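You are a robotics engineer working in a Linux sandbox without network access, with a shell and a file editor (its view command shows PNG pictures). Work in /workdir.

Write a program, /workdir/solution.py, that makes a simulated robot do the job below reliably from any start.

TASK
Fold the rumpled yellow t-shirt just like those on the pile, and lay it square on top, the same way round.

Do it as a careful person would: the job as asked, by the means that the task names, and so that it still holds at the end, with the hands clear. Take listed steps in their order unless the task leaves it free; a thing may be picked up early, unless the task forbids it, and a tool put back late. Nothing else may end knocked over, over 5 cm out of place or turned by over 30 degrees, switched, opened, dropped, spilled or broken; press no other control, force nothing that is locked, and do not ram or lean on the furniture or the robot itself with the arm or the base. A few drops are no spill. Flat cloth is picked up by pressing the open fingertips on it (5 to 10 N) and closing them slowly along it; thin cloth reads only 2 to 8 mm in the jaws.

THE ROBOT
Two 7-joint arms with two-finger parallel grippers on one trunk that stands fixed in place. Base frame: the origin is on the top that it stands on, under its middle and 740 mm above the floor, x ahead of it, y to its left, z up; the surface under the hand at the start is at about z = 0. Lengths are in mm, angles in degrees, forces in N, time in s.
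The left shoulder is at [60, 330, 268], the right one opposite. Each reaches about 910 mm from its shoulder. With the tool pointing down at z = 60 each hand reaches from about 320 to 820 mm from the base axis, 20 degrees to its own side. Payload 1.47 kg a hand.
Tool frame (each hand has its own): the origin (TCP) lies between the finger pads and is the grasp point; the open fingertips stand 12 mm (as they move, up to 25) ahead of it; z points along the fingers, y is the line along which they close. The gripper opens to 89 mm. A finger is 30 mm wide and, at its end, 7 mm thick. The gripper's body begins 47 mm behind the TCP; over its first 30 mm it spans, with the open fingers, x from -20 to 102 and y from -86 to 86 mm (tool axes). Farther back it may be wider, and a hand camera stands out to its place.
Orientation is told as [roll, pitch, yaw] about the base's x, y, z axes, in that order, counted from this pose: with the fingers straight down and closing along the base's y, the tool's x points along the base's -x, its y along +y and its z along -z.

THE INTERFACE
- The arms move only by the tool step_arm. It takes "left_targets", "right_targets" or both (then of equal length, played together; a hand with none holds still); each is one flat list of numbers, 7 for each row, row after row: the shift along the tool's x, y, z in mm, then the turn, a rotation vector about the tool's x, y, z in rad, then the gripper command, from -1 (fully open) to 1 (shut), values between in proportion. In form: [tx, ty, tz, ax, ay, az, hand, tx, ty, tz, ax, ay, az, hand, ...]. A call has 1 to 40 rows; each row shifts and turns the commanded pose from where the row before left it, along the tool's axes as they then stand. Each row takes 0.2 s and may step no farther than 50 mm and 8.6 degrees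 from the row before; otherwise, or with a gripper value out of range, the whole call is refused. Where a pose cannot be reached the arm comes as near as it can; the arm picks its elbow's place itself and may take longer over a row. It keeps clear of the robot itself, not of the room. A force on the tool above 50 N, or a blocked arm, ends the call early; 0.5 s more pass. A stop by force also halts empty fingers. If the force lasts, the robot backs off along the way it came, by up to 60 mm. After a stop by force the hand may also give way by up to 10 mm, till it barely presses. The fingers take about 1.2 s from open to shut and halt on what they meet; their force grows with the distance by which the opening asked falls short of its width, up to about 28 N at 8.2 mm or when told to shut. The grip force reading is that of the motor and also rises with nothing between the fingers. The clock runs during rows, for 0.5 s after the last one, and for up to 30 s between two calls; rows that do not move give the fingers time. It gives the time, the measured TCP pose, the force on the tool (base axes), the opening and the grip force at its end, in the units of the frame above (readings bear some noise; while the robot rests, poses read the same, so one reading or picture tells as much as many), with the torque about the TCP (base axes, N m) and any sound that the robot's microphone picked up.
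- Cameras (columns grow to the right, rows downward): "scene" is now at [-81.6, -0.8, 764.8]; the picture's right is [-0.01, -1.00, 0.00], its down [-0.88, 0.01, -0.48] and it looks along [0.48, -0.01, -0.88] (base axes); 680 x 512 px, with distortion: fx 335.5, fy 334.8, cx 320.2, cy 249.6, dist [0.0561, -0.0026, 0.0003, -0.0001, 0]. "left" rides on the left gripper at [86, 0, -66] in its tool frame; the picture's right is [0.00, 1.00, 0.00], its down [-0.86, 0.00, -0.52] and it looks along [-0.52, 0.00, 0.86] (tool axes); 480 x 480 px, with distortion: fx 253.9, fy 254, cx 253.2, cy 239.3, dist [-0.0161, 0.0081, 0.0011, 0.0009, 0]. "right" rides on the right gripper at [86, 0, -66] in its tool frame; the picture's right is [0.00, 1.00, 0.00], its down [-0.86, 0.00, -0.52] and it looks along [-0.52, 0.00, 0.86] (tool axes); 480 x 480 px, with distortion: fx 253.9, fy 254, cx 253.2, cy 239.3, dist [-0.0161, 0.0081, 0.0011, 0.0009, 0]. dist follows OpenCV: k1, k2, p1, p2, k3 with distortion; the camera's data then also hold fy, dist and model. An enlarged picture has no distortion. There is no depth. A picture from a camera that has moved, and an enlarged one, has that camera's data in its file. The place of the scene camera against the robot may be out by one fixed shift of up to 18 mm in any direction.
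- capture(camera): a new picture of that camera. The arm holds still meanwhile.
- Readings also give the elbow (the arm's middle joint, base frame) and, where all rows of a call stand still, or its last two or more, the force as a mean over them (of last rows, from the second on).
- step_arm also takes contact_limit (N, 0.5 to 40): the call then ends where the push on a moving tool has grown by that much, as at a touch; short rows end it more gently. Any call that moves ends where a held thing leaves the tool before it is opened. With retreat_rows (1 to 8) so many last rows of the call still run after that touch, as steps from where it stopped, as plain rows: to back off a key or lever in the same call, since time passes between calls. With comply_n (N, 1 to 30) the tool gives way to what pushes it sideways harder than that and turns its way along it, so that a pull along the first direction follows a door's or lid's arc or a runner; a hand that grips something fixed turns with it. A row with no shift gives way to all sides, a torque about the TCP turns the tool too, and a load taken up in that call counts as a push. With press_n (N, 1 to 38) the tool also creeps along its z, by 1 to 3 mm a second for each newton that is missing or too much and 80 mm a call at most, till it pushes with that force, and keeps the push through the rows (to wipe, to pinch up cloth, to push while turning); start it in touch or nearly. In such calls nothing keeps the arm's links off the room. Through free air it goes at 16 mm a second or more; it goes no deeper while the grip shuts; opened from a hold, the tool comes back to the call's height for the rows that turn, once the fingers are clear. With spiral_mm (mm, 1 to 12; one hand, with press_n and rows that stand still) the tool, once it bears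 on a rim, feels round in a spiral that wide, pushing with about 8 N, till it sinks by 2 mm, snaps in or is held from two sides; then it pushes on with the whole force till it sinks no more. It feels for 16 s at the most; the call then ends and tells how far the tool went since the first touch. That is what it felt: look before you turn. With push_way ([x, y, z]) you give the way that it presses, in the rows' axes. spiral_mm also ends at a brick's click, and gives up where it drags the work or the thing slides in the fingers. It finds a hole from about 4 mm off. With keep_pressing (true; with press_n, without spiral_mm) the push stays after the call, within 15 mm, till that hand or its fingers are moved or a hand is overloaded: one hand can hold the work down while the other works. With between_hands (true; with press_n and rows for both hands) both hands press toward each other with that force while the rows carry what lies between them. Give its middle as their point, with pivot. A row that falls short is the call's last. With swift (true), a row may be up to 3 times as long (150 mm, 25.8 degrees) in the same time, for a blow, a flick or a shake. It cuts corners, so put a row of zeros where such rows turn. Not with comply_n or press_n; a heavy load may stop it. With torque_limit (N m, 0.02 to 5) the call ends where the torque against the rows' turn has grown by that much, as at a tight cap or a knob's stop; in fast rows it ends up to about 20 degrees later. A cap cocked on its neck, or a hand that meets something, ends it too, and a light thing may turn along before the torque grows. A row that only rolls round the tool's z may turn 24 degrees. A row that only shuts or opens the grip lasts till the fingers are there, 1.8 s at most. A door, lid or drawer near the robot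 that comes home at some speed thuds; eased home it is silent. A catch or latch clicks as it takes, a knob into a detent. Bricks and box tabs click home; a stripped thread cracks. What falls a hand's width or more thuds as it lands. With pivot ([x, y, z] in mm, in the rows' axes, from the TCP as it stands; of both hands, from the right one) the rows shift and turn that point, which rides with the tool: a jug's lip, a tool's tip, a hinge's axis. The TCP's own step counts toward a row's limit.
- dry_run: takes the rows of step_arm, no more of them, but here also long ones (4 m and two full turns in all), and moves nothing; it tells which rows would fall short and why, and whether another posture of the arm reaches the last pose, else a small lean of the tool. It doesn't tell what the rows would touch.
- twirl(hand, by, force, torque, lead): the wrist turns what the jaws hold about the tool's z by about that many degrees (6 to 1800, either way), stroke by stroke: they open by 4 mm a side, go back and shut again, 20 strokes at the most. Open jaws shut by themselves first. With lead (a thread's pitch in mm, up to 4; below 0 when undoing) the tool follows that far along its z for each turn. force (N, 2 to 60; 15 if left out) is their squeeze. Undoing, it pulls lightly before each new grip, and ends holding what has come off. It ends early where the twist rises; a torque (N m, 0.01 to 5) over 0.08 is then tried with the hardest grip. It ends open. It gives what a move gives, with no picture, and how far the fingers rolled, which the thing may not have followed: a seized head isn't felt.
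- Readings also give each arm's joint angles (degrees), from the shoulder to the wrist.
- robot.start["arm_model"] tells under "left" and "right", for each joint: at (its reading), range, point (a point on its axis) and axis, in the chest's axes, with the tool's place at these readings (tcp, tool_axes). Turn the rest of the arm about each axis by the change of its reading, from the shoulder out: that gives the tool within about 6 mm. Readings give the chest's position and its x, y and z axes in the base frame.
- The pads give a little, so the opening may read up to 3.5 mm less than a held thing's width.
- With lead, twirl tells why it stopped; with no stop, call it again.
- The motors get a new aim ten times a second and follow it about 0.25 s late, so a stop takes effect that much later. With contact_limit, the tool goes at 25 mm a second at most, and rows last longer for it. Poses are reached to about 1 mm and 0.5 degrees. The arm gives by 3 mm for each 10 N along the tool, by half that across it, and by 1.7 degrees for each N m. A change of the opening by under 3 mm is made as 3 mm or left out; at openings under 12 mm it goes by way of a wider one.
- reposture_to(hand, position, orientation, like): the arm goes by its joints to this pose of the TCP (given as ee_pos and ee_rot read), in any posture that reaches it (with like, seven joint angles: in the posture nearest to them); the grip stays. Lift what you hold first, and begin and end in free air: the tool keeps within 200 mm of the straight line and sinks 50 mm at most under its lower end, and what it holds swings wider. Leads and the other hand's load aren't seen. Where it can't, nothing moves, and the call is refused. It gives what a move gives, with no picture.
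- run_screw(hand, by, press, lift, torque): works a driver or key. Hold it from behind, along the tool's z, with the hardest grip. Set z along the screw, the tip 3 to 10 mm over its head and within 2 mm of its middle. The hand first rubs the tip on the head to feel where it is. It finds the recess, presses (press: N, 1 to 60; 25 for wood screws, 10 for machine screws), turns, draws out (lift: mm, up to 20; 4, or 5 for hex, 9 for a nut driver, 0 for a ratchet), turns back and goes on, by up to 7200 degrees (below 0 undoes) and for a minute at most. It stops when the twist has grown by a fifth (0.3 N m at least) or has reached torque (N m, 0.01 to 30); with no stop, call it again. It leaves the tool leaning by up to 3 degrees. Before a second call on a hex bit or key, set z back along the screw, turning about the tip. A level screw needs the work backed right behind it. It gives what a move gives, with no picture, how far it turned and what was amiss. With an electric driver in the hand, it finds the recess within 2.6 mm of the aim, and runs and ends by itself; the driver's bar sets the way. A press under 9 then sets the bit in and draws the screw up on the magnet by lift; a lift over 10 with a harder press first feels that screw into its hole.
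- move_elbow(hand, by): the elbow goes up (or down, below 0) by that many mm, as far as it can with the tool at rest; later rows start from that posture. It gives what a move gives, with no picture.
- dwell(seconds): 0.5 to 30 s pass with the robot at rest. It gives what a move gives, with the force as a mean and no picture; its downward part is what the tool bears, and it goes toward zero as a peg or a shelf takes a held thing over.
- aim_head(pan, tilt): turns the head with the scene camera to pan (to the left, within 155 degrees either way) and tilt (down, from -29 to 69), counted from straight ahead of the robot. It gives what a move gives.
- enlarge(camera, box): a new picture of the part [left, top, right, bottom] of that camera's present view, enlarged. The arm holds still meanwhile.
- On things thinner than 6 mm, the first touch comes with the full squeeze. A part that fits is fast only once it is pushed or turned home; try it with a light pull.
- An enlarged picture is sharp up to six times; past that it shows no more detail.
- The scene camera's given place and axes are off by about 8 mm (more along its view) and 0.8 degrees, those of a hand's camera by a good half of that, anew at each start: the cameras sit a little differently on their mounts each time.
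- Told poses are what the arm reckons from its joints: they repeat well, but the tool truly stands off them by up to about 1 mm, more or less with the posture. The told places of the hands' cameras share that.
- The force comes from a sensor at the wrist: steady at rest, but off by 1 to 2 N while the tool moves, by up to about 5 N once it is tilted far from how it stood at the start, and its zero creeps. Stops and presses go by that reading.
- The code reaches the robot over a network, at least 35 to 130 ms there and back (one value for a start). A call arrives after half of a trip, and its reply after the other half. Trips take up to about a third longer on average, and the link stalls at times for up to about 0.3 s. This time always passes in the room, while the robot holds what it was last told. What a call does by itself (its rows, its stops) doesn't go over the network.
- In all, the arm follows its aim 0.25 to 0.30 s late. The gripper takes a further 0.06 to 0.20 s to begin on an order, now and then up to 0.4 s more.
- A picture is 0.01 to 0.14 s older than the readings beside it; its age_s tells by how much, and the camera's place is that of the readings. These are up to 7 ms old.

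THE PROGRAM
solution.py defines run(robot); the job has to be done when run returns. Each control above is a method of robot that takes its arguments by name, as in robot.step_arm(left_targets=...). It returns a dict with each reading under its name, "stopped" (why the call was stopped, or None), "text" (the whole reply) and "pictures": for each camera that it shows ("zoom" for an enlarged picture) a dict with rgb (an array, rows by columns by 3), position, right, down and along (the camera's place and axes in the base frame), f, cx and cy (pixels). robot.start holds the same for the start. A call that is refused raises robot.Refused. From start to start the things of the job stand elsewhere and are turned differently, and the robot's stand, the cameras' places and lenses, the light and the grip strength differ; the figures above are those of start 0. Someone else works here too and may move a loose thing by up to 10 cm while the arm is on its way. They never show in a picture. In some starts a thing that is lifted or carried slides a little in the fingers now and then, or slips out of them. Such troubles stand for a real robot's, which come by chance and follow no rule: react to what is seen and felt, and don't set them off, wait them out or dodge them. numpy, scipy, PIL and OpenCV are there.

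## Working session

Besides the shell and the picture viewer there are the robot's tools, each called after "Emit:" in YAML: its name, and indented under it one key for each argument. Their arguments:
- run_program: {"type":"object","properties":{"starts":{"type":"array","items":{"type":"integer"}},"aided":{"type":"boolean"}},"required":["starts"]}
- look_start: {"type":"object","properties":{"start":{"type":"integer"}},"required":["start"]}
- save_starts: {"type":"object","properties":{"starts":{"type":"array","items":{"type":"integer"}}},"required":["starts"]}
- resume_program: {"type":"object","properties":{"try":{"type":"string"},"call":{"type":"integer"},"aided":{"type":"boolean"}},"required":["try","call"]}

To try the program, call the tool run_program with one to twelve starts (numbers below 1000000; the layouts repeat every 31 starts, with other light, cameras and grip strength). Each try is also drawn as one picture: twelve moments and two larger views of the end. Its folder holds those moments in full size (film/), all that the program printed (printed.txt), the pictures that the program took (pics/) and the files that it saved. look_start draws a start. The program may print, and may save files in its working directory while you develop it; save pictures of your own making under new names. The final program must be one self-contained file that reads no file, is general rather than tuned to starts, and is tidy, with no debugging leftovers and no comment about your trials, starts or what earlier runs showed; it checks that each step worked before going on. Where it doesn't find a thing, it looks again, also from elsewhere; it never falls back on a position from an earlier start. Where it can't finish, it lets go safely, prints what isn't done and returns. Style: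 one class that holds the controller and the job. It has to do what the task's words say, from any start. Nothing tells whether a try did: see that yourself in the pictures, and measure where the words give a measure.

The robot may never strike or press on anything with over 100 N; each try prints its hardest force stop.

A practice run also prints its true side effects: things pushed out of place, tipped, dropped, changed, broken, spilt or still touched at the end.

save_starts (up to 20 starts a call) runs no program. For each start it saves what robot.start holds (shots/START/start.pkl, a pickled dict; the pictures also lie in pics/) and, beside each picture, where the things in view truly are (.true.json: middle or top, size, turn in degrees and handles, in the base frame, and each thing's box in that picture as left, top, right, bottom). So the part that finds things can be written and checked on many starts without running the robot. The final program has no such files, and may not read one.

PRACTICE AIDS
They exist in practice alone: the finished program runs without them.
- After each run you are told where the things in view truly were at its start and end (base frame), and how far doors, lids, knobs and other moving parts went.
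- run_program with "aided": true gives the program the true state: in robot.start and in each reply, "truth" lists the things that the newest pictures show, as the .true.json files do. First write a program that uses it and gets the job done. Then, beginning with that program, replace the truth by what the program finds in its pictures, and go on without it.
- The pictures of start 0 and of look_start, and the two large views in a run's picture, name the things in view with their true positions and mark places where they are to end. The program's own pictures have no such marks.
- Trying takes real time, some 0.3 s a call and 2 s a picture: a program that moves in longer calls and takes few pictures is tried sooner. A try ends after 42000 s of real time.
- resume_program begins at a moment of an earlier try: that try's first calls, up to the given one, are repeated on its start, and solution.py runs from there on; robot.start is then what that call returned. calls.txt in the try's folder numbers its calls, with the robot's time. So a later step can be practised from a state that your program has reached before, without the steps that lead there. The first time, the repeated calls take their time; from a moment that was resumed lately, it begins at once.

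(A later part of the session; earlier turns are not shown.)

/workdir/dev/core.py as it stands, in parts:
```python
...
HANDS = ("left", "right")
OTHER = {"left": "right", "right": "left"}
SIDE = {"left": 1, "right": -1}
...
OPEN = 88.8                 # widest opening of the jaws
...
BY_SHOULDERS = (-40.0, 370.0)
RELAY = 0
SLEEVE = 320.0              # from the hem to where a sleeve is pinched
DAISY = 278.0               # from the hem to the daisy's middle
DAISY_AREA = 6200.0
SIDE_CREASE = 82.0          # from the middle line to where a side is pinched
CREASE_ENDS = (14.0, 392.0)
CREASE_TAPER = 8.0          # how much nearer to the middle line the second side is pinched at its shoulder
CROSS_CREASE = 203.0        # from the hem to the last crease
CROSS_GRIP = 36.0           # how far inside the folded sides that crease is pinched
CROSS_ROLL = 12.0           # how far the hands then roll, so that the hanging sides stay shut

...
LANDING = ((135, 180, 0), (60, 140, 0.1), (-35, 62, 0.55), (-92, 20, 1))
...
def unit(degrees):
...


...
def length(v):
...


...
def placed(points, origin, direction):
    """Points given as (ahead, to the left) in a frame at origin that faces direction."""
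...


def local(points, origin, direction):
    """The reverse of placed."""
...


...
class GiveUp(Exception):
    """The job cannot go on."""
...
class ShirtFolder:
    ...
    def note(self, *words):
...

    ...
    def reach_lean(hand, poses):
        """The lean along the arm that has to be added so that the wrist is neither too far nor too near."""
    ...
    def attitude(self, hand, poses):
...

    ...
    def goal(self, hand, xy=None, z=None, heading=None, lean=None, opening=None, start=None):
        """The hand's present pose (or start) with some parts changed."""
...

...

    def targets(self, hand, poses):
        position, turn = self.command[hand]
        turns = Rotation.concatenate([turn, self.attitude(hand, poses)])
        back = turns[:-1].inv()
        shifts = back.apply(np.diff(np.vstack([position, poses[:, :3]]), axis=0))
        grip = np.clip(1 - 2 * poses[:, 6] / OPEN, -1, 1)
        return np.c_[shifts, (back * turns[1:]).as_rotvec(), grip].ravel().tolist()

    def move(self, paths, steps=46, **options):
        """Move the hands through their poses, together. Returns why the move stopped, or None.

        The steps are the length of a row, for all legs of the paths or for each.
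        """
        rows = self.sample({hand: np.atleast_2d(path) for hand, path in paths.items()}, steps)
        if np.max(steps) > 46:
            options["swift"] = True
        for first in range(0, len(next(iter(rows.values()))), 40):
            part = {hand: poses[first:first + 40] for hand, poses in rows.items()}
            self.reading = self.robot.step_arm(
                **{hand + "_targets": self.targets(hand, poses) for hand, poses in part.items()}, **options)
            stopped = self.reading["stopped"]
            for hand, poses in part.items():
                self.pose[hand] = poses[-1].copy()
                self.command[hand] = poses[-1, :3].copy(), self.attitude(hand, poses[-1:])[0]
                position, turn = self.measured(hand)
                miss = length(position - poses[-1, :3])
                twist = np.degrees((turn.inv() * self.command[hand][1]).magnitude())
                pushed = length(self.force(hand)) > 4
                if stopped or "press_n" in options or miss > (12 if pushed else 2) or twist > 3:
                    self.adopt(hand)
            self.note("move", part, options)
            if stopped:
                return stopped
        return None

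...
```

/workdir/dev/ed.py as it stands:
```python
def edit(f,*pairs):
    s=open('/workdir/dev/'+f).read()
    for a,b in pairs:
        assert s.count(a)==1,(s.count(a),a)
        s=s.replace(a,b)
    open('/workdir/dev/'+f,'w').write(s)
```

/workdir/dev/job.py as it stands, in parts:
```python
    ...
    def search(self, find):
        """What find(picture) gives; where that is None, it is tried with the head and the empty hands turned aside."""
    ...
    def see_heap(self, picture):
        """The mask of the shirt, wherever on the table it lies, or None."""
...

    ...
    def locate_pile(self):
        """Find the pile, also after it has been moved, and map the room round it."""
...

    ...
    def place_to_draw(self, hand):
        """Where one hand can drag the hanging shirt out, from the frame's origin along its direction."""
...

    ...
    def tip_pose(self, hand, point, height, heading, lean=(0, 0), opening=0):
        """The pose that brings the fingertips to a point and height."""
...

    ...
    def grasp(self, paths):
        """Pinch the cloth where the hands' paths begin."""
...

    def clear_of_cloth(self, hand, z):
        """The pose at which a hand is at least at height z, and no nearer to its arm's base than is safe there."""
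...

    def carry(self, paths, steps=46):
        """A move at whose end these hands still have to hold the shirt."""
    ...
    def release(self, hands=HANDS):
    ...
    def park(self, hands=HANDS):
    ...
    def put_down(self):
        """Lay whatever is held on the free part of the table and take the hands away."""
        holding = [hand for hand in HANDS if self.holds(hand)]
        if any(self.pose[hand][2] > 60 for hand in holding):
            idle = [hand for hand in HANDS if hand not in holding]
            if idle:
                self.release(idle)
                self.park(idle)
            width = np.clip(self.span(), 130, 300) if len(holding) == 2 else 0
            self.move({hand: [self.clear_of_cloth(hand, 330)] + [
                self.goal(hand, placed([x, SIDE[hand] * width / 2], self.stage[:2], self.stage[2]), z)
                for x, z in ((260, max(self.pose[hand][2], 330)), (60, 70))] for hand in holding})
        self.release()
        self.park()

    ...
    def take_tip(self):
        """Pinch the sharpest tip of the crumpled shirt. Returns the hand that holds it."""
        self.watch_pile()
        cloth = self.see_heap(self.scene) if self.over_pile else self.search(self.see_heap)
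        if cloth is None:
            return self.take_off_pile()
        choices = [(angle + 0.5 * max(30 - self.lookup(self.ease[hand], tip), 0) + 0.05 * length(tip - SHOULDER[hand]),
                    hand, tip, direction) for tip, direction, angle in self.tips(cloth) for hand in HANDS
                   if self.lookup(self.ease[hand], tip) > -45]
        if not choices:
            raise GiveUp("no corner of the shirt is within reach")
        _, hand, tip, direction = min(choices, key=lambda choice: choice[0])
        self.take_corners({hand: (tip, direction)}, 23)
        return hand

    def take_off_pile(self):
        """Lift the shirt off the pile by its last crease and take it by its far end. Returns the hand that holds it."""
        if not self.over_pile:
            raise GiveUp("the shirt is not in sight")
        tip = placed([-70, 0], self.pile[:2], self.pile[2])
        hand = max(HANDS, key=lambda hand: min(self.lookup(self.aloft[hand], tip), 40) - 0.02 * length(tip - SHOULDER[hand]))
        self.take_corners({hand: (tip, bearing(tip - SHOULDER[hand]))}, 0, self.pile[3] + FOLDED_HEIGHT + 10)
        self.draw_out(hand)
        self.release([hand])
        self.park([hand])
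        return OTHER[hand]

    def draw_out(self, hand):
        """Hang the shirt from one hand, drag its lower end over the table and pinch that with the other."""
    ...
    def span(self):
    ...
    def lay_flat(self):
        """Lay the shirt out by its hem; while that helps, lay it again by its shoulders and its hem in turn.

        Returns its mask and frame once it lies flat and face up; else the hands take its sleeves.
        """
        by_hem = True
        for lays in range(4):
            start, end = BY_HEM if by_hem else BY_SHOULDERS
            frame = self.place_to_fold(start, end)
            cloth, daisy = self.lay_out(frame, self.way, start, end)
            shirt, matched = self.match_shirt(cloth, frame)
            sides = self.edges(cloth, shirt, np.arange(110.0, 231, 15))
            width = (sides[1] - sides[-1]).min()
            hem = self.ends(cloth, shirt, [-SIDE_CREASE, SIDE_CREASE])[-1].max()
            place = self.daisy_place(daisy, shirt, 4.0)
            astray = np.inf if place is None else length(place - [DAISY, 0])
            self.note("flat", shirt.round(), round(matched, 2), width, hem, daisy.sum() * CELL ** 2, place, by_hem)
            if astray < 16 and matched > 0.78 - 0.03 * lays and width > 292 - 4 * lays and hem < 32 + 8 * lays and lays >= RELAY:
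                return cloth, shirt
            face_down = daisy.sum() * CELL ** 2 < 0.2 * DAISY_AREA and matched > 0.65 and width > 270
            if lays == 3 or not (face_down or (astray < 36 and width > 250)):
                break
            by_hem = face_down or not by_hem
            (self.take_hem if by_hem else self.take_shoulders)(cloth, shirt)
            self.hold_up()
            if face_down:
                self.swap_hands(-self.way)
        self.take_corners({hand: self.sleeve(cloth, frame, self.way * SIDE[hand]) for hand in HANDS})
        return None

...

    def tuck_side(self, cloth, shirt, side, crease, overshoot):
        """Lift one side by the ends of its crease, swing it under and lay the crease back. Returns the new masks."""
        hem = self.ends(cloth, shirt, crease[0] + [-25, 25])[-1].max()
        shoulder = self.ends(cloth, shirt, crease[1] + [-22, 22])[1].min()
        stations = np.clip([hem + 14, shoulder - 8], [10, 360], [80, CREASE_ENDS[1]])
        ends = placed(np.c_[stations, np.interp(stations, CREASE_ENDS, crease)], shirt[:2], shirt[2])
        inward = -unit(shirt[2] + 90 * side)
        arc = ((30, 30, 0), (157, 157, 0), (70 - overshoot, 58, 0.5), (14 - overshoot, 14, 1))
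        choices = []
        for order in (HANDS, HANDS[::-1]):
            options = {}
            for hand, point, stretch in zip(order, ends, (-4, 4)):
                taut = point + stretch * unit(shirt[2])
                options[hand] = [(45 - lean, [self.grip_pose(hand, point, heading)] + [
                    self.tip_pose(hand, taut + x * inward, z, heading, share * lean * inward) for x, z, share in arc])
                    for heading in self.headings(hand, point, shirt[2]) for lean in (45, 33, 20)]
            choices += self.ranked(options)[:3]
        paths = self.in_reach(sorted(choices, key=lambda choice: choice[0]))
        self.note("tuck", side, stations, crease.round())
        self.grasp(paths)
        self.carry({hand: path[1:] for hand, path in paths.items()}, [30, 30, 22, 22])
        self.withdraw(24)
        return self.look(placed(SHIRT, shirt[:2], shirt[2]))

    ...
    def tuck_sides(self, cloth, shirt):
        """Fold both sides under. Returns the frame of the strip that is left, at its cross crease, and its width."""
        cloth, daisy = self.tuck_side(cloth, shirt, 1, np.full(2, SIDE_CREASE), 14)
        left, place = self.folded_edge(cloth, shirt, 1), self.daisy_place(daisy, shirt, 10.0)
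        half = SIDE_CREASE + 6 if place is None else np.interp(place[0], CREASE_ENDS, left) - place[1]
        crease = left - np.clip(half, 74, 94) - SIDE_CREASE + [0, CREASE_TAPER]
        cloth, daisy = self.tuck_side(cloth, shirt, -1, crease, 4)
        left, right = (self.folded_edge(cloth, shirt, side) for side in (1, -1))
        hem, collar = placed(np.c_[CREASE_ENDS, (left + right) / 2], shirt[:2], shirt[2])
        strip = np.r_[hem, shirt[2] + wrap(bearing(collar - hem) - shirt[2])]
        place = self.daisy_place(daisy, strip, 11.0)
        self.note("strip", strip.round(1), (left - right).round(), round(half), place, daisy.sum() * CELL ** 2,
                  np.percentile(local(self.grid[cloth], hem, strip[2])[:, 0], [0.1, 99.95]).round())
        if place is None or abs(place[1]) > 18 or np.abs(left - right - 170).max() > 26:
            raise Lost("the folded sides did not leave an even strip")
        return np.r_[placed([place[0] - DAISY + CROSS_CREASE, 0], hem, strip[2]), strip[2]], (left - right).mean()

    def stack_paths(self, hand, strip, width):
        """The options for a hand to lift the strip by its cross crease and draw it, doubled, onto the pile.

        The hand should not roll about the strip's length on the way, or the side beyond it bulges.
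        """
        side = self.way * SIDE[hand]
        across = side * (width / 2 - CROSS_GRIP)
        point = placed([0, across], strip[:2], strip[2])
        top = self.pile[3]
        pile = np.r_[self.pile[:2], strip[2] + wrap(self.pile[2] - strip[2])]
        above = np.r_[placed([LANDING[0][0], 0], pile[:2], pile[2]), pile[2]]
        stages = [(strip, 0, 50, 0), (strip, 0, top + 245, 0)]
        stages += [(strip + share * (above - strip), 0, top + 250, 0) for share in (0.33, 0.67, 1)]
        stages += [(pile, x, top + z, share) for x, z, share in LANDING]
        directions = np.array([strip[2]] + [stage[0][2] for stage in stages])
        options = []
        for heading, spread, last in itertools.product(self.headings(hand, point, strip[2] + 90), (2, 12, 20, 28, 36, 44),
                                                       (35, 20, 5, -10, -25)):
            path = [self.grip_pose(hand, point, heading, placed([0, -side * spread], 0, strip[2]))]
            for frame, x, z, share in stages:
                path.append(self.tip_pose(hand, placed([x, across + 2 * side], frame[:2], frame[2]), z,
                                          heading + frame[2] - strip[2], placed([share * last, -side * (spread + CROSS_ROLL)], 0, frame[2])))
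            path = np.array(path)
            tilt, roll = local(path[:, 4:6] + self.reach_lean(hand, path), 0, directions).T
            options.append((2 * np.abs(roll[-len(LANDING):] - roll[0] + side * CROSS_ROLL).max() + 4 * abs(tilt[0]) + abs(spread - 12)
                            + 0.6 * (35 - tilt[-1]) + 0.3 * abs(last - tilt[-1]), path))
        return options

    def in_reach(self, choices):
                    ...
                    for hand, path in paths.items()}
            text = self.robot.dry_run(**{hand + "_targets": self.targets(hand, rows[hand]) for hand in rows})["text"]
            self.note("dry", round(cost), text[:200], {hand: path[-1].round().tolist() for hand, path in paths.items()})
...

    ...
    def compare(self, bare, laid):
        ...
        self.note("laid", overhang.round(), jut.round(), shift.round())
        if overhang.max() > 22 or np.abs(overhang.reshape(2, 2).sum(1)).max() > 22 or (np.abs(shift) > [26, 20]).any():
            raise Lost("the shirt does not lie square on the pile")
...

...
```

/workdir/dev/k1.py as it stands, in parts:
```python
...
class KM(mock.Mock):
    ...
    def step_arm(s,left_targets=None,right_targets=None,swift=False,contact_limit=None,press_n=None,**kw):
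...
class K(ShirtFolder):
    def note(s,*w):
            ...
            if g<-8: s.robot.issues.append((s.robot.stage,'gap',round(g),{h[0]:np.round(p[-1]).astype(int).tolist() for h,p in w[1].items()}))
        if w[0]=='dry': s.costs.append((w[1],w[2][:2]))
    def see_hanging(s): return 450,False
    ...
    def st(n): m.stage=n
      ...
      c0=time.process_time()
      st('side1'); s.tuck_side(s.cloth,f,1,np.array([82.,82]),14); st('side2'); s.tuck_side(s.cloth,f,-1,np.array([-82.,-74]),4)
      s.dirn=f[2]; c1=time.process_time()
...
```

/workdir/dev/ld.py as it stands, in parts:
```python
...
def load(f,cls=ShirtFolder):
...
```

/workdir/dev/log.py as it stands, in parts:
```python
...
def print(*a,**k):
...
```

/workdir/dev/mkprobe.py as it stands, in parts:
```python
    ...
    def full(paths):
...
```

View /tmp/a.png

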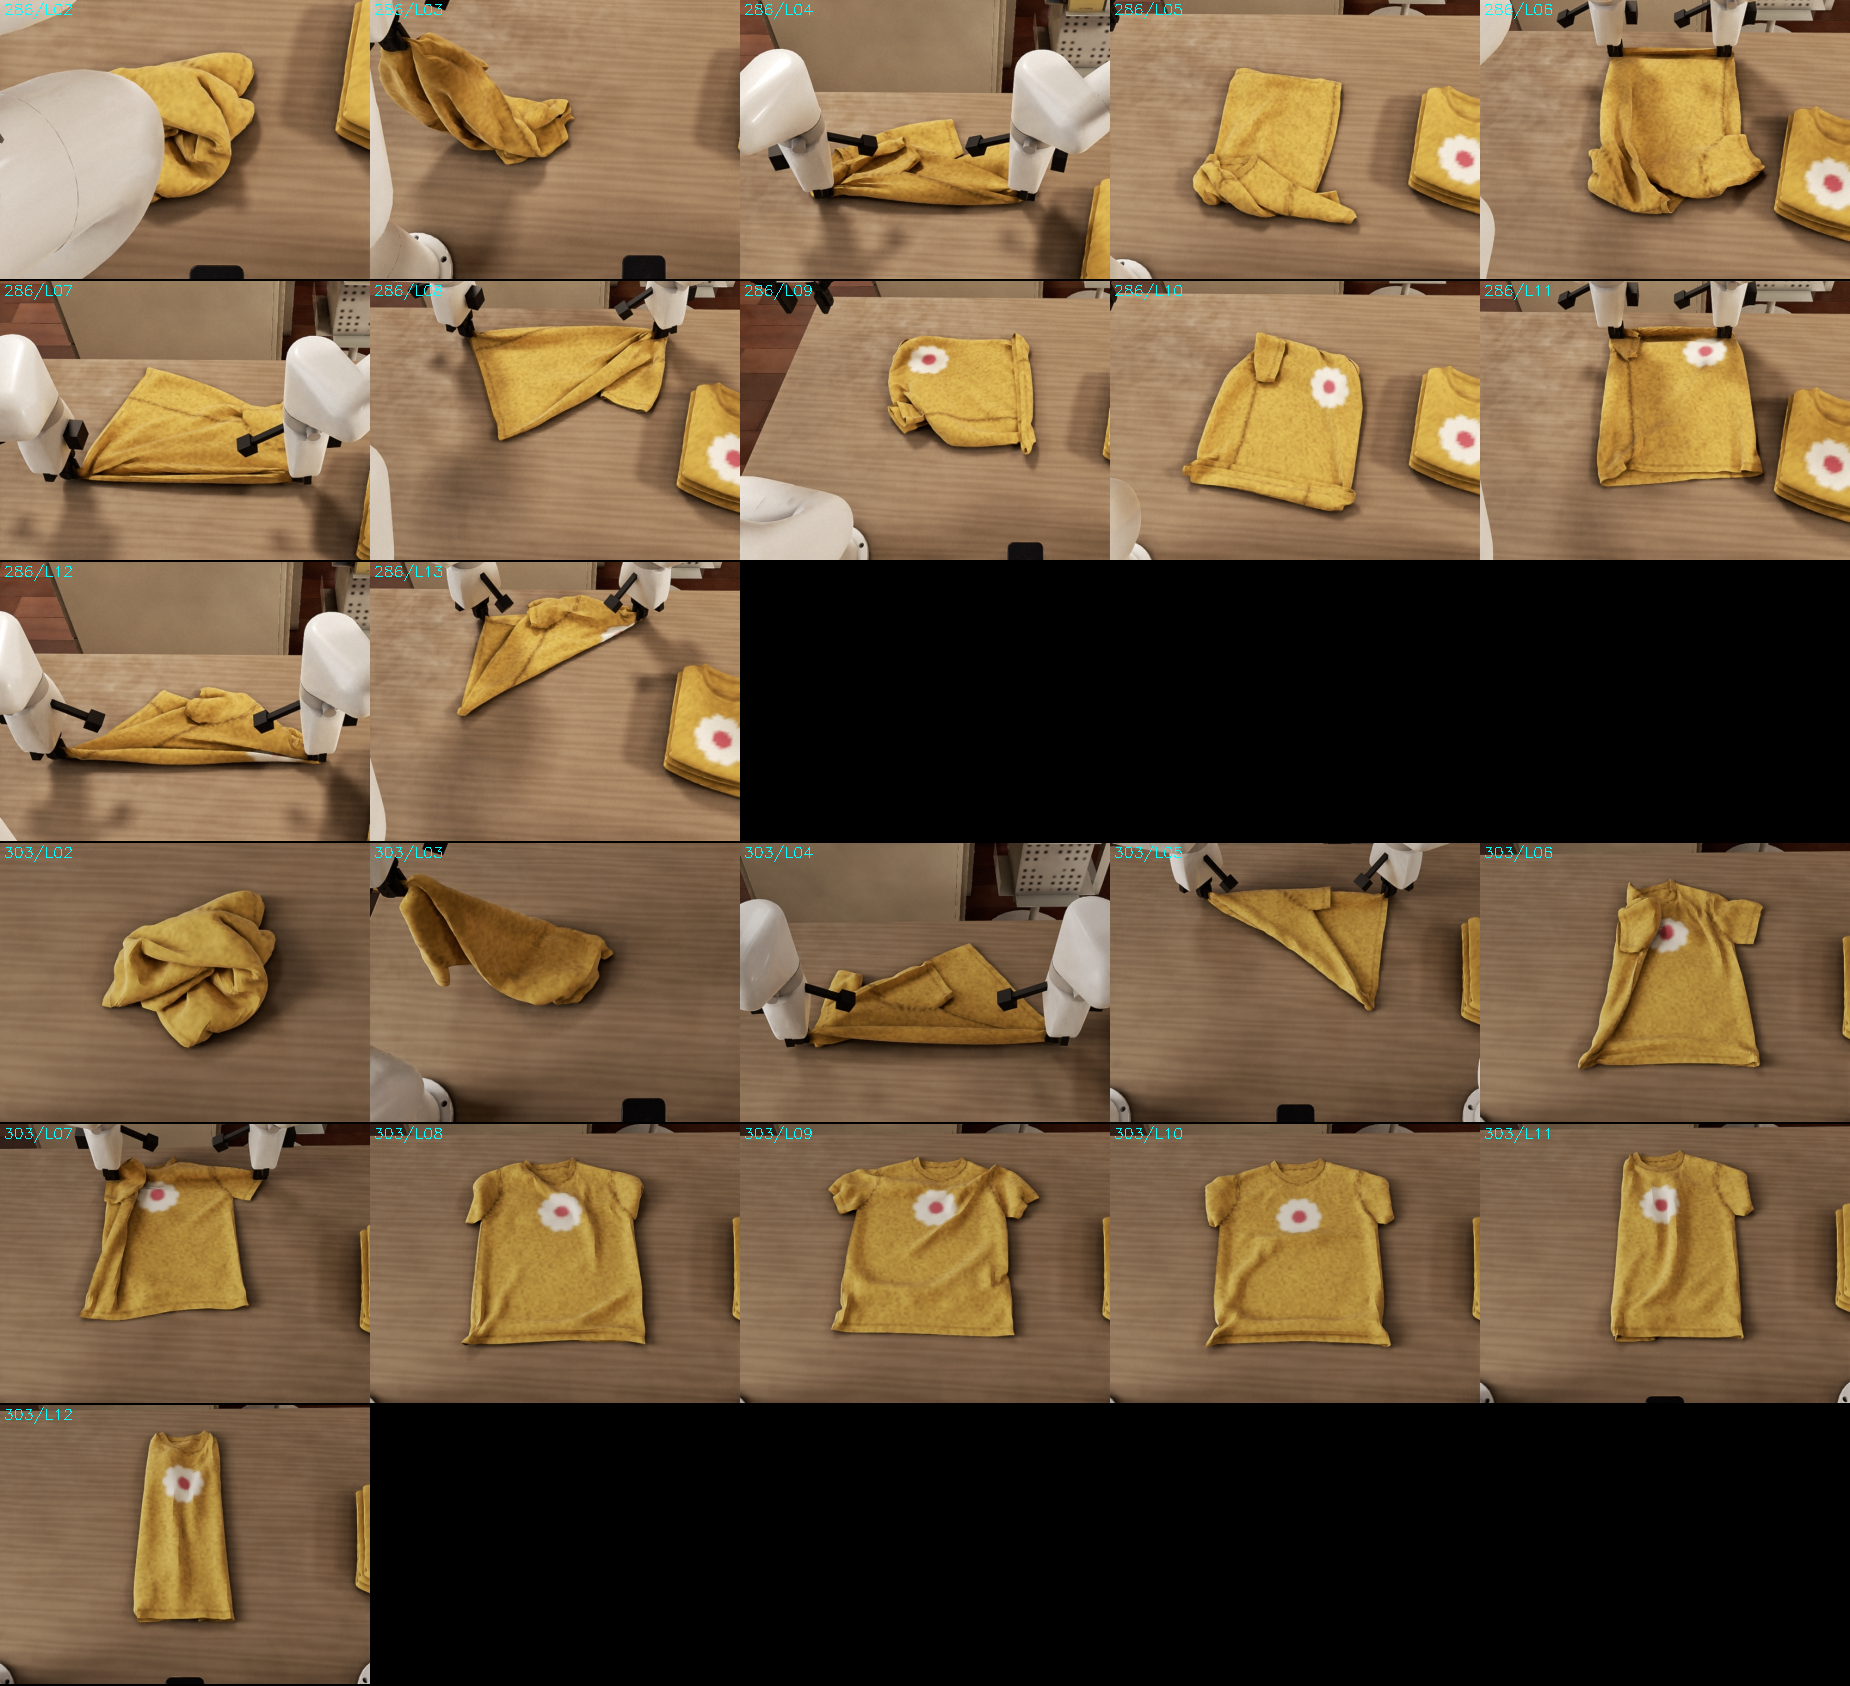

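```bash
cd /workdir/dev; cp core.py core_v7.py; cp job.py job_v7.py; cat > /tmp/p.py <<'E'
from ed import edit
edit('core.py',
('RELAY = 0\n',''),
('SIDE_CREASE = 82.0 ','SIDE_CREASE = 85.0 '),
('CREASE_TAPER = 8.0 ','CREASE_TAPER = 4.0 '),
('CROSS_CREASE = 203.0 ','''# For each side in turn: how far inward and how high its crease is lifted, and how far beyond its place it is laid back.
TUCKS = {1: (185.0, 205.0, 14.0), -1: (150.0, 163.0, 4.0)}
STRIP_WIDTH = 170.0         # of the shirt with both sides folded under
CROSS_CREASE = 203.0 '''),
('CROSS_ROLL = 12.0 ','CROSS_ROLL = 11.0 '),
)
edit('job.py',
(' and lays >= RELAY:',':'),
('''        cloth = self.see_heap(self.scene) if self.over_pile else self.search(self.see_heap)
        if cloth is None:
            return self.take_off_pile()
''','''        if self.over_pile and self.see_heap(self.scene) is None:
            self.take_off_pile()
        cloth = self.search(self.see_heap)
        if cloth is None:
            raise GiveUp("the shirt is not in sight")
'''),
('''        """Lift the shirt off the pile by its last crease and take it by its far end. Returns the hand that holds it."""
        if not self.over_pile:
            raise GiveUp("the shirt is not in sight")
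''','''        """Lift the shirt off the pile by its last crease and put it down on the table."""
'''),
('''        self.draw_out(hand)
        self.release([hand])
        self.park([hand])
        return OTHER[hand]
''','''        self.carry({hand: self.clear_of_cloth(hand, 400)})
        self.put_down()
        self.over_pile = False
        self.locate_pile()
'''),
('def tuck_side(self, cloth, shirt, side, crease, overshoot):','def tuck_side(self, cloth, shirt, side, crease):'),
('''        arc = ((30, 30, 0), (157, 157, 0), (70 - overshoot, 58, 0.5), (14 - overshoot, 14, 1))
''','''        far, high, beyond = TUCKS[side]
        arc = ((30, 30, 0), (0.7 * far, 0.76 * high, 0), (far, high, 0), (70 - beyond, 58, 0.5), (14 - beyond, 14, 1))
'''),
('''        self.carry({hand: path[1:] for hand, path in paths.items()}, [30, 30, 22, 22])
''','''        self.carry({hand: path[1:4] for hand, path in paths.items()}, 30)
        self.carry({hand: path[4:] for hand, path in paths.items()}, 22)
'''),
('np.full(2, SIDE_CREASE), 14)','np.full(2, SIDE_CREASE))'),
('-1, crease, 4)','-1, crease)'),
('np.clip(half, 74, 94)','np.clip(half, 78, 94)'),
('np.abs(left - right - 170)','np.abs(left - right - STRIP_WIDTH)'),
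('''    def stack_paths(self, hand, strip, width):
        """The options for a hand to lift the strip by its cross crease and draw it, doubled, onto the pile.

        The hand should not roll about the strip's length on the way, or the side beyond it bulges.
        """
''','''    def rolled(self, hand, path, strip):
        """How far a hand has rolled outward about the strip's length since its pinch, at each stage of the landing."""
        leans = path[:, 4:6] + self.reach_lean(hand, path)
        first, last = local(leans[0], 0, strip[2]), local(leans[-len(LANDING):], 0, self.pile[2])
        return self.way * SIDE[hand] * (first[1] - last[:, 1])

    def stack_paths(self, hand, strip, width):
        """The options for a hand to lift the strip by its cross crease and draw it, doubled, onto the pile.

        The wider the strip, the farther the hand rolls; where it falls short of that, the side beyond it bulges.
        """
        roll = CROSS_ROLL + np.clip(0.5 * (width - STRIP_WIDTH), -6, 4)
'''),
('''        directions = np.array([strip[2]] + [stage[0][2] for stage in stages])
''',''),
('''                path.append(self.tip_pose(hand, placed([x, across + 2 * side], frame[:2], frame[2]), z,
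                                          heading + frame[2] - strip[2], placed([share * last, -side * (spread + CROSS_ROLL)], 0, frame[2])))
            path = np.array(path)
            tilt, roll = local(path[:, 4:6] + self.reach_lean(hand, path), 0, directions).T
            options.append((2 * np.abs(roll[-len(LANDING):] - roll[0] + side * CROSS_ROLL).max() + 4 * abs(tilt[0]) + abs(spread - 12)
                            + 0.6 * (35 - tilt[-1]) + 0.3 * abs(last - tilt[-1]), path))
''','''                lean = placed([share * last, -side * (spread + roll)], 0, frame[2])
                path.append(self.tip_pose(hand, placed([x, across + 2 * side], frame[:2], frame[2]), z,
                                          heading + frame[2] - strip[2], lean))
            path = np.array(path)
            tilts = local(path[[0, -1], 4:6] + self.reach_lean(hand, path[[0, -1]]), 0, np.array([strip[2], pile[2]]))[:, 0]
            options.append((3.5 * np.abs(self.rolled(hand, path, strip) - roll).max() + 4 * abs(tilts[0]) + abs(spread - 12)
                            + 0.6 * (35 - tilts[1]) + 0.3 * abs(last - tilts[1]), path))
'''),
('''        self.grasp(paths)
        self.over_pile = True
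''','''        uneven = sum(self.way * SIDE[hand] * self.rolled(hand, path, strip).mean() for hand, path in paths.items())
        self.note("rolled", round(width), {hand: self.rolled(hand, path, strip).round() for hand, path in paths.items()})
        for path in paths.values():
            path[-len(LANDING) - 1:, :2] += np.clip(0.6 * uneven, -7, 7) * unit(self.pile[2] + 90)
        self.grasp(paths)
        self.over_pile = True
'''),
('overhang.max() > 22 or','overhang.max() > 20 or'),
)
E
python3 /tmp/p.py 2>&1 || (cp /tmp/p.py p_tmp.py; python3 p_tmp.py; rm p_tmp.py)
python3 - <<'E'
import re
s=open('k1.py').read()
s=s.replace("np.array([82.,82]),14)","np.array([85.,85]))").replace("np.array([-82.,-74]),4)","np.array([-85.,-81]))")
s=re.sub(r"st\('off'\);.*","st('off'); s.locate_pile=lambda:0; s.take_off_pile()",s)
s=s.replace("if w[0]=='dry':","if w[0]=='rolled': s.info.append(w[2])\n        if w[0]=='dry':")
open('k1.py','w').write(s)
E
(python3 k1.py s $(seq 0 15) > /tmp/k1a.txt 2>&1 &  python3 k1.py s $(seq 16 30) > /tmp/k1b.txt 2>&1; wait); cat /tmp/k1a.txt /tmp/k1b.txt | sed 's/array//g; s/np.float64//g' | cut -c1-260
```

```text
Traceback (most recent call last):
  File "/tmp/p.py", line 1, in <module>
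    from ed import edit
ModuleNotFoundError: No module named 'ed'
== 0 way 1 t 11 88 [208. 108.  -8.] [ 277. -267.  331.   55.] [(22, 'ok'), (22, 'ok'), (205, 'ok')]
     [('l', 'pinch', [0, -28], 'land', [35, -39]), ('r', 'pinch', [0, 2], 'land', [-38, -4]), {'left': ([11., 11., 11., 11.]), 'right': ([11., 11.,  6., -6.])}]
== 1 way 1 t 11 81 [160.   0.  16.] [ 518. -267.   68.   55.] [(137, 'ok'), (37, 'ok'), (100, 'ok')]
     [('l', 'pinch', [0, -44], 'land', [5, -55]), ('r', 'pinch', [0, 12], 'land', [35, 23]), {'left': ([11., 11., 11., 11.]), 'right': ([ 8., 11., 11., 11.])}]
== 2 way 1 t 11 82 [196.  72.   0.] [ 301. -240.   31.   55.] [(22, 'ok'), (22, 'ok'), (111, 'ok')]
     [('l', 'pinch', [0, -12], 'land', [5, -23]), ('r', 'pinch', [0, 28], 'land', [20, 39]), {'left': ([11., 11., 11., 11.]), 'right': ([11., 11., 11., 11.])}]
== 3 way 1 t 11 83 [196.   0.   0.] [ 300. -353.    3.   55.] [(22, 'ok'), (21, 'ok'), (116, 'ok')]
     [('l', 'pinch', [0, -12], 'land', [-25, -23]), ('r', 'pinch', [0, 36], 'land', [20, 47]), {'left': ([11., 11., 11., 11.]), 'right': ([11., 11., 11., 11.])}]
== 4 way 1 t 11 83 [208. 132.  -8.] [ 271. -213.  356.   55.] [(43, 'ok'), (22, 'ok'), (175, 'sh'), (176, 'ok')]
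     [('l', 'pinch', [0, -36], 'land', [5, -47]), ('r', 'pinch', [0, 12], 'land', [-36, 16]), {'left': ([11., 11., 11., 11.]), 'right': ([11., 11., 11.,  4.])}]
== 5 way 1 t 11 85 [196.  12.   0.] [ 315. -361.  335.   55.] [(22, 'ok'), (21, 'ok'), (126, 'ok')]
     [('l', 'pinch', [0, -36], 'land', [35, -47]), ('r', 'pinch', [0, 12], 'land', [-25, 23]), {'left': ([13., 11., 11., 11.]), 'right': ([11., 11., 11., 11.])}]
== 6 way 1 t 11 80 [220. -72.  24.] [ 515. -297.   21.   55.] [(35, 'ok'), (23, 'ok'), (64, 'ok')]
     [('l', 'pinch', [0, -28], 'land', [35, -39]), ('r', 'pinch', [0, 20], 'land', [35, 31]), {'left': ([11., 11., 11., 11.]), 'right': ([11., 11., 11., 11.])}]
== 7 way 1 t 11 87 [220.  96.  -8.] [ 327. -268.  342.   55.] [(22, 'ok'), (22, 'ok'), (112, 'ok')]
     [('l', 'pinch', [0, -20], 'land', [35, -31]), ('r', 'pinch', [0, 12], 'land', [-25, 23]), {'left': ([11., 11., 11., 11.]), 'right': ([11., 11., 11., 11.])}]
== 8 way -1 t 11 81 [616.   0. 180.] [302. 488. 200.  55.] [(22, 'ok'), (21, 'ok'), (143, 'ok')]
     [('l', 'pinch', [0, 12], 'land', [35, 23]), ('r', 'pinch', [0, -44], 'land', [-10, -55]), {'left': ([11., 11., 11., 11.]), 'right': ([11., 11., 11., 11.])}]
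== 9 way 1 t 11 79 [208.  12.   0.] [ 389. -363.   25.   55.] [(21, 'ok'), (21, 'ok'), (90, 'ok')]
     [('l', 'pinch', [0, -12], 'land', [5, -23]), ('r', 'pinch', [0, 28], 'land', [35, 39]), {'left': ([11., 11., 11., 11.]), 'right': ([11., 11., 11., 11.])}]
== 10 way -1 t 11 83 [ 592. -252.  148.] [644. 104.  96.  55.] [(50, 'ok'), (21, 'ok'), (303, 'ok')]
     [('l', 'pinch', [0, 12], 'land', [-19, 7]), ('r', 'pinch', [0, -44], 'land', [35, -55]), {'left': ([-5., -5., -4., -5.]), 'right': ([11., 11., 11., 11.])}]
     stack gap -14 {'l': [677, 244, 259, 6, -23, -2, 0], 'r': [553, 230, 249, 6, 55, 5, 0]}
== 11 way -1 t 11 80 [616.   0. 180.] [329. 438. 207.  55.] [(22, 'ok'), (21, 'ok'), (114, 'ok')]
     [('l', 'pinch', [0, 12], 'land', [35, 23]), ('r', 'pinch', [0, -44], 'land', [-10, -55]), {'left': ([13., 11., 11., 11.]), 'right': ([11., 11., 11., 11.])}]
Traceback (most recent call last):
  File "/workdir/dev/k1.py", line 84, in <module>
    st('off'); s.locate_pile=lambda:0; s.take_off_pile()
                                       ~~~~~~~~~~~~~~~^^
  File "<string>", line 1068, in take_off_pile
  File "<string>", line 994, in put_down
  File "<string>", line 235, in move
  File "/workdir/dev/k1.py", line 13, in step_arm
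    if not 1<=len(a)<=40 or np.linalg.norm(a[:,:3],axis=1).max()>50*k or np.degrees(np.linalg.norm(a[:,3:6],axis=1).max())>8.6*k or abs(a[:,6]).max()>1 or not np.isfinite(a).all(): raise mock.Refused('rows '+str(a))
                                                                                                                                                                                     ^^^^^^^^^^^^^^^^^^^^^^^^^^^^^^^^^^
mock.Refused: rows [[ 0.00000000e+00  0.00000000e+00  0.00000000e+00  0.00000000e+00
   0.00000000e+00  0.00000000e+00  1.00000000e+00]
 [ 1.90735190e+01 -1.72938704e+01 -3.01973282e+00  3.94192840e-05
   1.57215536e-01 -8.59650069e-06  1.00000000e+00]
 [ 3.20038872e+01 -2.86604850e+01  7.48397504e-03  0.00000000e+00
   0.00000000e+00  0.00000000e+00  1.00000000e+00]
 [ 3.33492431e+01 -2.98652934e+01  7.79858087e-03  0.00000000e+00
   0.00000000e+00  0.00000000e+00  1.00000000e+00]
 [ 3.33492431e+01 -2.98652934e+01  7.79858087e-03  0.00000000e+00
   0.00000000e+00  0.00000000e+00  1.00000000e+00]
 [ 3.33492431e+01 -2.98652934e+01  7.79858087e-03  0.00000000e+00
   0.00000000e+00  0.00000000e+00  1.00000000e+00]
 [ 3.33492431e+01 -2.98652934e+01  7.79858087e-03  0.00000000e+00
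   0.00000000e+00  0.00000000e+00  1.00000000e+00]
 [ 3.33492431e+01 -2.98652934e+01  7.79858087e-03  0.00000000e+00
   0.00000000e+00  0.00000000e+00  1.00000000e+00]
 [ 3.33492431e+01 -2.98652934e+01  7.79858087e-03  0.00000000e+00
   0.00000000e+00  0.00000000e+00  1.00000000e+00]
 [ 3.33492431e+01 -2.98652934e+01  7.79858087e-03  0.00000000e+00
   0.00000000e+00  0.00000000e+00  1.00000000e+00]
 [ 3.33492431e+01 -2.98652934e+01  7.79858087e-03  0.00000000e+00
   0.00000000e+00  0.00000000e+00  1.00000000e+00]
 [ 3.25526362e+01 -2.91519069e+01  7.61229769e-03  6.03365674e-02
   1.00984926e-01 -1.42426578e-06  1.00000000e+00]
 [ 3.24297869e+01 -2.91182033e+01  5.06284811e+00  7.44116433e-02
   1.18166061e-01  1.91175280e-04  1.00000000e+00]
 [ 3.08956835e+01 -2.80017422e+01  1.07907997e+01  7.44641000e-02
   1.12973053e-01  5.49090288e-04  1.00000000e+00]
 [ 2.79700467e+01 -2.57393728e+01  1.54859940e+01  7.84891763e-02
   1.15549754e-01  9.53147706e-04  1.00000000e+00]
 [-3.52965852e+01  6.37550969e+00  2.25154684e+01 -6.46921532e-02
  -1.14112967e-01  1.99839729e-03  1.00000000e+00]
 [-3.27421758e+01  4.88803179e+00  2.69750624e+01 -6.35113275e-02
  -1.04576725e-01  1.11739082e-03  1.00000000e+00]
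 [-2.98112867e+01  3.10415371e+00  3.05842075e+01 -6.48178932e-02
  -9.84767271e-02  4.75279537e-04  1.00000000e+00]
 [-2.67618682e+01  1.04252629e+00  3.36411425e+01 -6.61623840e-02
  -9.21763342e-02  8.64294896e-05  1.00000000e+00]
 [-2.35508619e+01 -1.26010192e+00  3.59552496e+01 -2.91015188e-02
  -3.79481300e-02  9.84749129e-08  1.00000000e+00]
 [-2.21706891e+01 -2.31852147e+00  3.67708570e+01  0.00000000e+00
   0.00000000e+00  0.00000000e+00  1.00000000e+00]
 [-2.21706891e+01 -2.31852147e+00  3.67708570e+01  0.00000000e+00
   0.00000000e+00  0.00000000e+00  1.00000000e+00]
 [-2.21706891e+01 -2.31852147e+00  3.67708570e+01  0.00000000e+00
   0.00000000e+00  0.00000000e+00  1.00000000e+00]
 [-2.21706891e+01 -2.31852147e+00  3.67708570e+01  0.00000000e+00
   0.00000000e+00  0.00000000e+00  1.00000000e+00]]
== 16 way 1 t 11 81 [184.   0.   0.] [ 300. -446.  356.   55.] [(22, 'ok'), (22, 'ok'), (112, 'ok')]
     [('l', 'pinch', [0, -36], 'land', [-10, -47]), ('r', 'pinch', [0, 12], 'land', [34, 24]), {'left': ([11., 11., 11., 11.]), 'right': ([11., 11., 11., 12.])}]
== 17 way -1 t 11 82 [616.   0. 180.] [389. 375. 151.  55.] [(22, 'ok'), (21, 'ok'), (121, 'ok')]
     [('l', 'pinch', [0, 2], 'land', [35, 13]), ('r', 'pinch', [0, -44], 'land', [35, -55]), {'left': ([11., 11., 11., 11.]), 'right': ([11., 11., 11., 11.])}]
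== 18 way 1 t 11 80 [160.  12.   0.] [ 319. -343.   29.   55.] [(23, 'ok'), (41, 'ok'), (108, 'ok')]
     [('l', 'pinch', [0, -12], 'land', [-25, -23]), ('r', 'pinch', [0, 28], 'land', [35, 39]), {'left': ([11., 11., 11., 11.]), 'right': ([11., 11., 11., 11.])}]
== 19 way 1 t 11 89 [184. 252. -24.] [ 278. -206.  342.   55.] [(112, 'ok'), (74, 'ok'), (178, 'ok')]
     [('l', 'pinch', [0, -36], 'land', [35, -47]), ('r', 'pinch', [0, 2], 'land', [-32, 3]), {'left': ([11., 11., 11., 11.]), 'right': ([11., 11., 11.,  1.])}]
     stack short l [191.0, -84.0, 116.0] 11 0 [174, 36, -90, 156, 164, 34, 14]
     stack short l [200.0, -82.0, 155.0] 27 2 [174, 74, -92, 160, 142, 55, 60]
     off gap -30 {'r': [328, 252, 70, 44, 0, 0, 0]}
     off gap -15 {'l': [370, 340, 330, 0, 0, 0, 50], 'r': [370, -340, 330, 0, 0, 0, 50]}
== 20 way 1 t 11 79 [196.   0.   0.] [ 372. -375.  334.   55.] [(22, 'ok'), (21, 'ok'), (138, 'ok')]
     [('l', 'pinch', [0, -36], 'land', [35, -47]), ('r', 'pinch', [0, 12], 'land', [1, 22]), {'left': ([20., 11., 11., 11.]), 'right': ([11., 11., 11., 10.])}]
== 21 way 1 t 11 83 [184.  36.   8.] [ 394. -254.  353.   55.] [(24, 'ok'), (22, 'ok'), (92, 'ok')]
     [('l', 'pinch', [0, -12], 'land', [35, -23]), ('r', 'pinch', [0, 28], 'land', [3, 39]), {'left': ([11., 11., 11., 11.]), 'right': ([11., 11., 11., 11.])}]
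== 22 way 1 t 11 82 [184.   0.   0.] [ 280. -334.   18.   55.] [(22, 'ok'), (22, 'ok'), (170, 'ok')]
     [('l', 'pinch', [0, -12], 'land', [-25, -23]), ('r', 'pinch', [0, 28], 'land', [35, 40]), {'left': ([11., 11., 11., 11.]), 'right': ([11., 11., 11., 12.])}]
     stack gap -11 {'l': [184, -302, 104, -72, -17, -30, 30], 'r': [200, -428, 102, -72, 21, 48, 30]}
== 23 way -1 t 11 81 [628. -48. 204.] [378. 211. 163.  55.] [(56, 'ok'), (33, 'ok'), (110, 'ok')]
     [('l', 'pinch', [0, 36], 'land', [35, 47]), ('r', 'pinch', [0, -36], 'land', [35, -47]), {'left': ([11., 11., 11., 11.]), 'right': ([11., 11., 11., 11.])}]
== 24 way 1 t 11 81 [196.   0.   0.] [ 318. -417.  344.   55.] [(22, 'ok'), (21, 'ok'), (111, 'ok')]
     [('l', 'pinch', [0, -44], 'land', [20, -55]), ('r', 'pinch', [0, 12], 'land', [5, 23]), {'left': ([11., 11., 11., 11.]), 'right': ([11., 11., 11., 11.])}]
== 25 way 1 t 11 82 [220.  72.   0.] [ 329. -250.   13.   55.] [(44, 'ok'), (21, 'ok'), (108, 'ok')]
     [('l', 'pinch', [0, -12], 'land', [20, -23]), ('r', 'pinch', [0, 28], 'land', [5, 39]), {'left': ([11., 11., 11., 11.]), 'right': ([11., 11., 11., 11.])}]
     stack gap -10 {'l': [200, -201, 143, -77, 25, -18, 30], 'r': [256, -365, 138, -77, -4, 39, 30]}
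== 26 way 1 t 11 82 [148.   0.   0.] [ 292. -511.   18.   55.] [(67, 'ok'), (69, 'ok'), (118, 'ok')]
     [('l', 'pinch', [0, -28], 'land', [-25, -39]), ('r', 'pinch', [0, 20], 'land', [35, 31]), {'left': ([11., 11., 11., 11.]), 'right': ([11., 11., 11., 11.])}]
== 27 way 1 t 11 84 [208. 180.   0.] [ 379. -116.  350.   55.] [(263, 'ok'), (24, 'ok'), (94, 'ok')]
     [('l', 'pinch', [0, -28], 'land', [35, -39]), ('r', 'pinch', [0, 12], 'land', [5, 23]), {'left': ([11., 11., 11., 11.]), 'right': ([11., 11., 11., 11.])}]
     off gap -50 {'r': [303, 290, 70, 42, 0, 0, 0]}
     off gap -12 {'l': [370, 340, 330, 0, 0, 0, 50], 'r': [370, -340, 330, 0, 0, 0, 50]}
== 28 way 1 t 11 82 [220.  12.   8.] [ 402. -312.   12.   55.] [(46, 'ok'), (21, 'ok'), (74, 'ok')]
     [('l', 'pinch', [0, -28], 'land', [35, -39]), ('r', 'pinch', [0, 20], 'land', [35, 31]), {'left': ([11., 11., 11., 11.]), 'right': ([11., 11., 11., 11.])}]
== 29 way 1 t 11 84 [208. 264. -16.] [ 397. -184.  356.   55.] [(192, 'ok'), (32, 'ok'), (97, 'ok')]
     [('l', 'pinch', [0, -28], 'land', [35, -39]), ('r', 'pinch', [0, 12], 'land', [5, 23]), {'left': ([11., 11., 11., 11.]), 'right': ([11., 11., 11., 11.])}]
     stack short l [275.0, -84.0, 229.0] 18 2 [174, 21, -105, 132, 165, -6, -1]
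     off gap -9 {'r': [280, 240, 70, 29, 0, 0, 0]}
== 30 way 1 t 11 81 [208.  24.   0.] [ 366. -328.   27.   55.] [(22, 'ok'), (21, 'ok'), (91, 'ok')]
     [('l', 'pinch', [0, -12], 'land', [5, -23]), ('r', 'pinch', [0, 28], 'land', [35, 39]), {'left': ([11., 11., 11., 11.]), 'right': ([11., 11., 11., 11.])}]
```

```bash
cd /workdir/dev; cat > p_tmp.py <<'E'
from ed import edit
edit('core.py',
('''    def targets(self, hand, poses):
        position, turn = self.command[hand]
        turns = Rotation.concatenate([turn, self.attitude(hand, poses)])
        back = turns[:-1].inv()
        shifts = back.apply(np.diff(np.vstack([position, poses[:, :3]]), axis=0))
        grip = np.clip(1 - 2 * poses[:, 6] / OPEN, -1, 1)
        return np.c_[shifts, (back * turns[1:]).as_rotvec(), grip].ravel().tolist()
''','''    def targets(self, hand, poses, most=180.0):
        """The rows that lead through poses, each turning by most degrees at most, and the command that they leave."""
        position, turn = self.command[hand]
        rows = []
        for pose, aim in zip(poses, self.attitude(hand, poses)):
            step = (turn.inv() * aim).as_rotvec()
            step /= max(1, np.degrees(length(step)) / most)
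            rows.append(np.r_[turn.inv().apply(pose[:3] - position), step, np.clip(1 - 2 * pose[6] / OPEN, -1, 1)])
            position, turn = pose[:3].copy(), turn * Rotation.from_rotvec(step)
        return np.ravel(rows).tolist(), (position, turn)
'''),
('''        if np.max(steps) > 46:
            options["swift"] = True
''','''        if swift := np.max(steps) > 46:
            options["swift"] = True
'''),
('''            self.reading = self.robot.step_arm(
                **{hand + "_targets": self.targets(hand, poses) for hand, poses in part.items()}, **options)
''','''            orders = {hand: self.targets(hand, poses, 25.5 if swift else 8.5) for hand, poses in part.items()}
            self.reading = self.robot.step_arm(**{hand + "_targets": orders[hand][0] for hand in part}, **options)
'''),
('''                self.pose[hand] = poses[-1].copy()
                self.command[hand] = poses[-1, :3].copy(), self.attitude(hand, poses[-1:])[0]
''','''                self.pose[hand], self.command[hand] = poses[-1].copy(), orders[hand][1]
'''),
)
edit('job.py',
('self.targets(hand, rows[hand]) for','self.targets(hand, rows[hand])[0] for'),
('''            idle = [hand for hand in HANDS if hand not in holding]
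            if idle:
                self.release(idle)
                self.park(idle)
            width = np.clip(self.span(), 130, 300) if len(holding) == 2 else 0
            self.move({hand: [self.clear_of_cloth(hand, 330)] + [
                self.goal(hand, placed([x, SIDE[hand] * width / 2], self.stage[:2], self.stage[2]), z)
                for x, z in ((260, max(self.pose[hand][2], 330)), (60, 70))] for hand in holding})
''','''            frame, run, width = self.stage, (260, 60), np.clip(self.span(), 130, 300)
            if len(holding) == 1:
                frame, run, width = self.place_to_draw(holding[0]), (0, 190), 0
                self.release([OTHER[holding[0]]])
                self.park([OTHER[holding[0]]])
            self.move({hand: [self.clear_of_cloth(hand, 330)] + [
                self.goal(hand, placed([x, SIDE[hand] * width / 2], frame[:2], frame[2]), z, lean=(0, 0))
                for x, z in zip(run, (max(self.pose[hand][2], 330), 70))] for hand in holding})
'''),
)
E
python3 p_tmp.py; rm p_tmp.py; (python3 k1.py s 12 13 14 15 19 27 29 > /tmp/k1a.txt 2>&1 &  python3 k1.py s 0 1 4 6 8 10 23 26 > /tmp/k1b.txt 2>&1; wait); cat /tmp/k1a.txt /tmp/k1b.txt | grep -v "pinch" | cut -c1-200
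```

```text
== 12 way 1 t 11 82 [196.  36.   0.] [ 259. -314.    2.   55.] [(22, 'ok'), (21, 'ok'), (143, 'ok')]
== 13 way 1 t 11 82 [196.   0.   0.] [ 278. -410.  338.   55.] [(22, 'ok'), (21, 'ok'), (127, 'ok')]
== 14 way 1 t 11 83 [148.  36.  24.] [ 365. -279.  354.   55.] [(185, 'ok'), (54, 'ok'), (89, 'ok')]
     side1 gap -9 {'l': [206, -48, 230, 24, 0, 0, 0], 'r': [550, 106, 230, 24, 0, 0, 0]}
     side2 gap -13 {'l': [212, -59, 79, 24, -13, 30, 24], 'r': [559, 87, 72, 24, -18, 41, 24]}
     side2 gap -11 {'l': [370, 340, 330, 0, 0, 0, 50], 'r': [370, -340, 330, 0, 0, 0, 50]}
== 15 way -1 t 11 80 [592.   0. 180.] [303. 438. 197.  55.] [(23, 'ok'), (22, 'ok'), (140, 'sh'), (144, 'ok')]
== 19 way 1 t 11 88 [184. 252. -24.] [ 278. -206.  342.   55.] [(112, 'ok'), (74, 'ok'), (178, 'ok')]
     stack short l [191.0, -84.0, 116.0] 11 0 [174, 36, -90, 156, 164, 34, 14]
     stack short l [200.0, -82.0, 155.0] 27 2 [174, 74, -92, 160, 142, 55, 60]
== 27 way 1 t 11 82 [208. 180.   0.] [ 379. -116.  350.   55.] [(263, 'ok'), (24, 'ok'), (94, 'ok')]
== 29 way 1 t 11 83 [208. 264. -16.] [ 397. -184.  356.   55.] [(192, 'ok'), (32, 'ok'), (97, 'ok')]
     stack short l [275.0, -84.0, 229.0] 18 2 [174, 21, -105, 132, 165, -6, -1]
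== 0 way 1 t 11 87 [208. 108.  -8.] [ 277. -267.  331.   55.] [(22, 'ok'), (22, 'ok'), (205, 'ok')]
== 1 way 1 t 11 81 [160.   0.  16.] [ 518. -267.   68.   55.] [(137, 'ok'), (37, 'ok'), (100, 'ok')]
== 4 way 1 t 11 82 [208. 132.  -8.] [ 271. -213.  356.   55.] [(43, 'ok'), (22, 'ok'), (175, 'sh'), (176, 'ok')]
== 6 way 1 t 11 80 [220. -72.  24.] [ 515. -297.   21.   55.] [(35, 'ok'), (23, 'ok'), (64, 'ok')]
== 8 way -1 t 11 81 [616.   0. 180.] [302. 488. 200.  55.] [(22, 'ok'), (21, 'ok'), (143, 'ok')]
== 10 way -1 t 11 83 [ 592. -252.  148.] [644. 104.  96.  55.] [(50, 'ok'), (21, 'ok'), (303, 'ok')]
     stack gap -14 {'l': [677, 244, 259, 6, -23, -2, 0], 'r': [553, 230, 249, 6, 55, 5, 0]}
== 23 way -1 t 11 80 [628. -48. 204.] [378. 211. 163.  55.] [(56, 'ok'), (33, 'ok'), (110, 'ok')]
== 26 way 1 t 11 85 [148.   0.   0.] [ 292. -511.   18.   55.] [(67, 'ok'), (69, 'ok'), (118, 'ok')]
```

```bash
cd /workdir/dev; python3 - <<'E'
import glob,json,re
for k in (0,1,4,8,10,12,14,19,22,23,27,29):
    f=glob.glob(f'../shots/{k}/pics/*scene*.true.json')
    if not f: print(k,'none'); continue
    T=json.load(open(f[0])); T=T if isinstance(T,list) else T.get('things',T)
    print(k,[ (t['name'][:6],t.get('centre') or t.get('middle')) for t in T][:2])
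E
```

```text
0 [('daisy ', [276.0, -11.0, 26.0]), ('folded', [280.0, -265.0, 52.0])]
1 [('daisy ', [190.0, -10.0, 26.0]), ('folded', [518.0, -266.0, 52.0])]
4 [('daisy ', [327.0, 125.0, 26.0]), ('folded', [274.0, -212.0, 52.0])]
8 [('daisy ', [329.0, 126.0, 26.0]), ('folded', [305.0, 484.0, 52.0])]
10 [('daisy ', [311.0, 39.0, 26.0])]
12 [('daisy ', [395.0, -13.0, 26.0]), ('folded', [261.0, -313.0, 52.0])]
14 [('daisy ', [239.0, 87.0, 26.0]), ('folded', [367.0, -277.0, 52.0])]
19 [('daisy ', [174.0, 19.0, 26.0]), ('folded', [280.0, -205.0, 52.0])]
22 [('daisy ', [226.0, 0.0, 26.0]), ('folded', [283.0, -331.0, 52.0])]
23 [('daisy ', [347.0, -109.0, 26.0]), ('folded', [379.0, 208.0, 52.0])]
27 [('daisy ', [271.0, 116.0, 26.0]), ('folded', [380.0, -116.0, 52.0])]
29 [('daisy ', [280.0, 131.0, 26.0]), ('folded', [399.0, -183.0, 52.0])]
```

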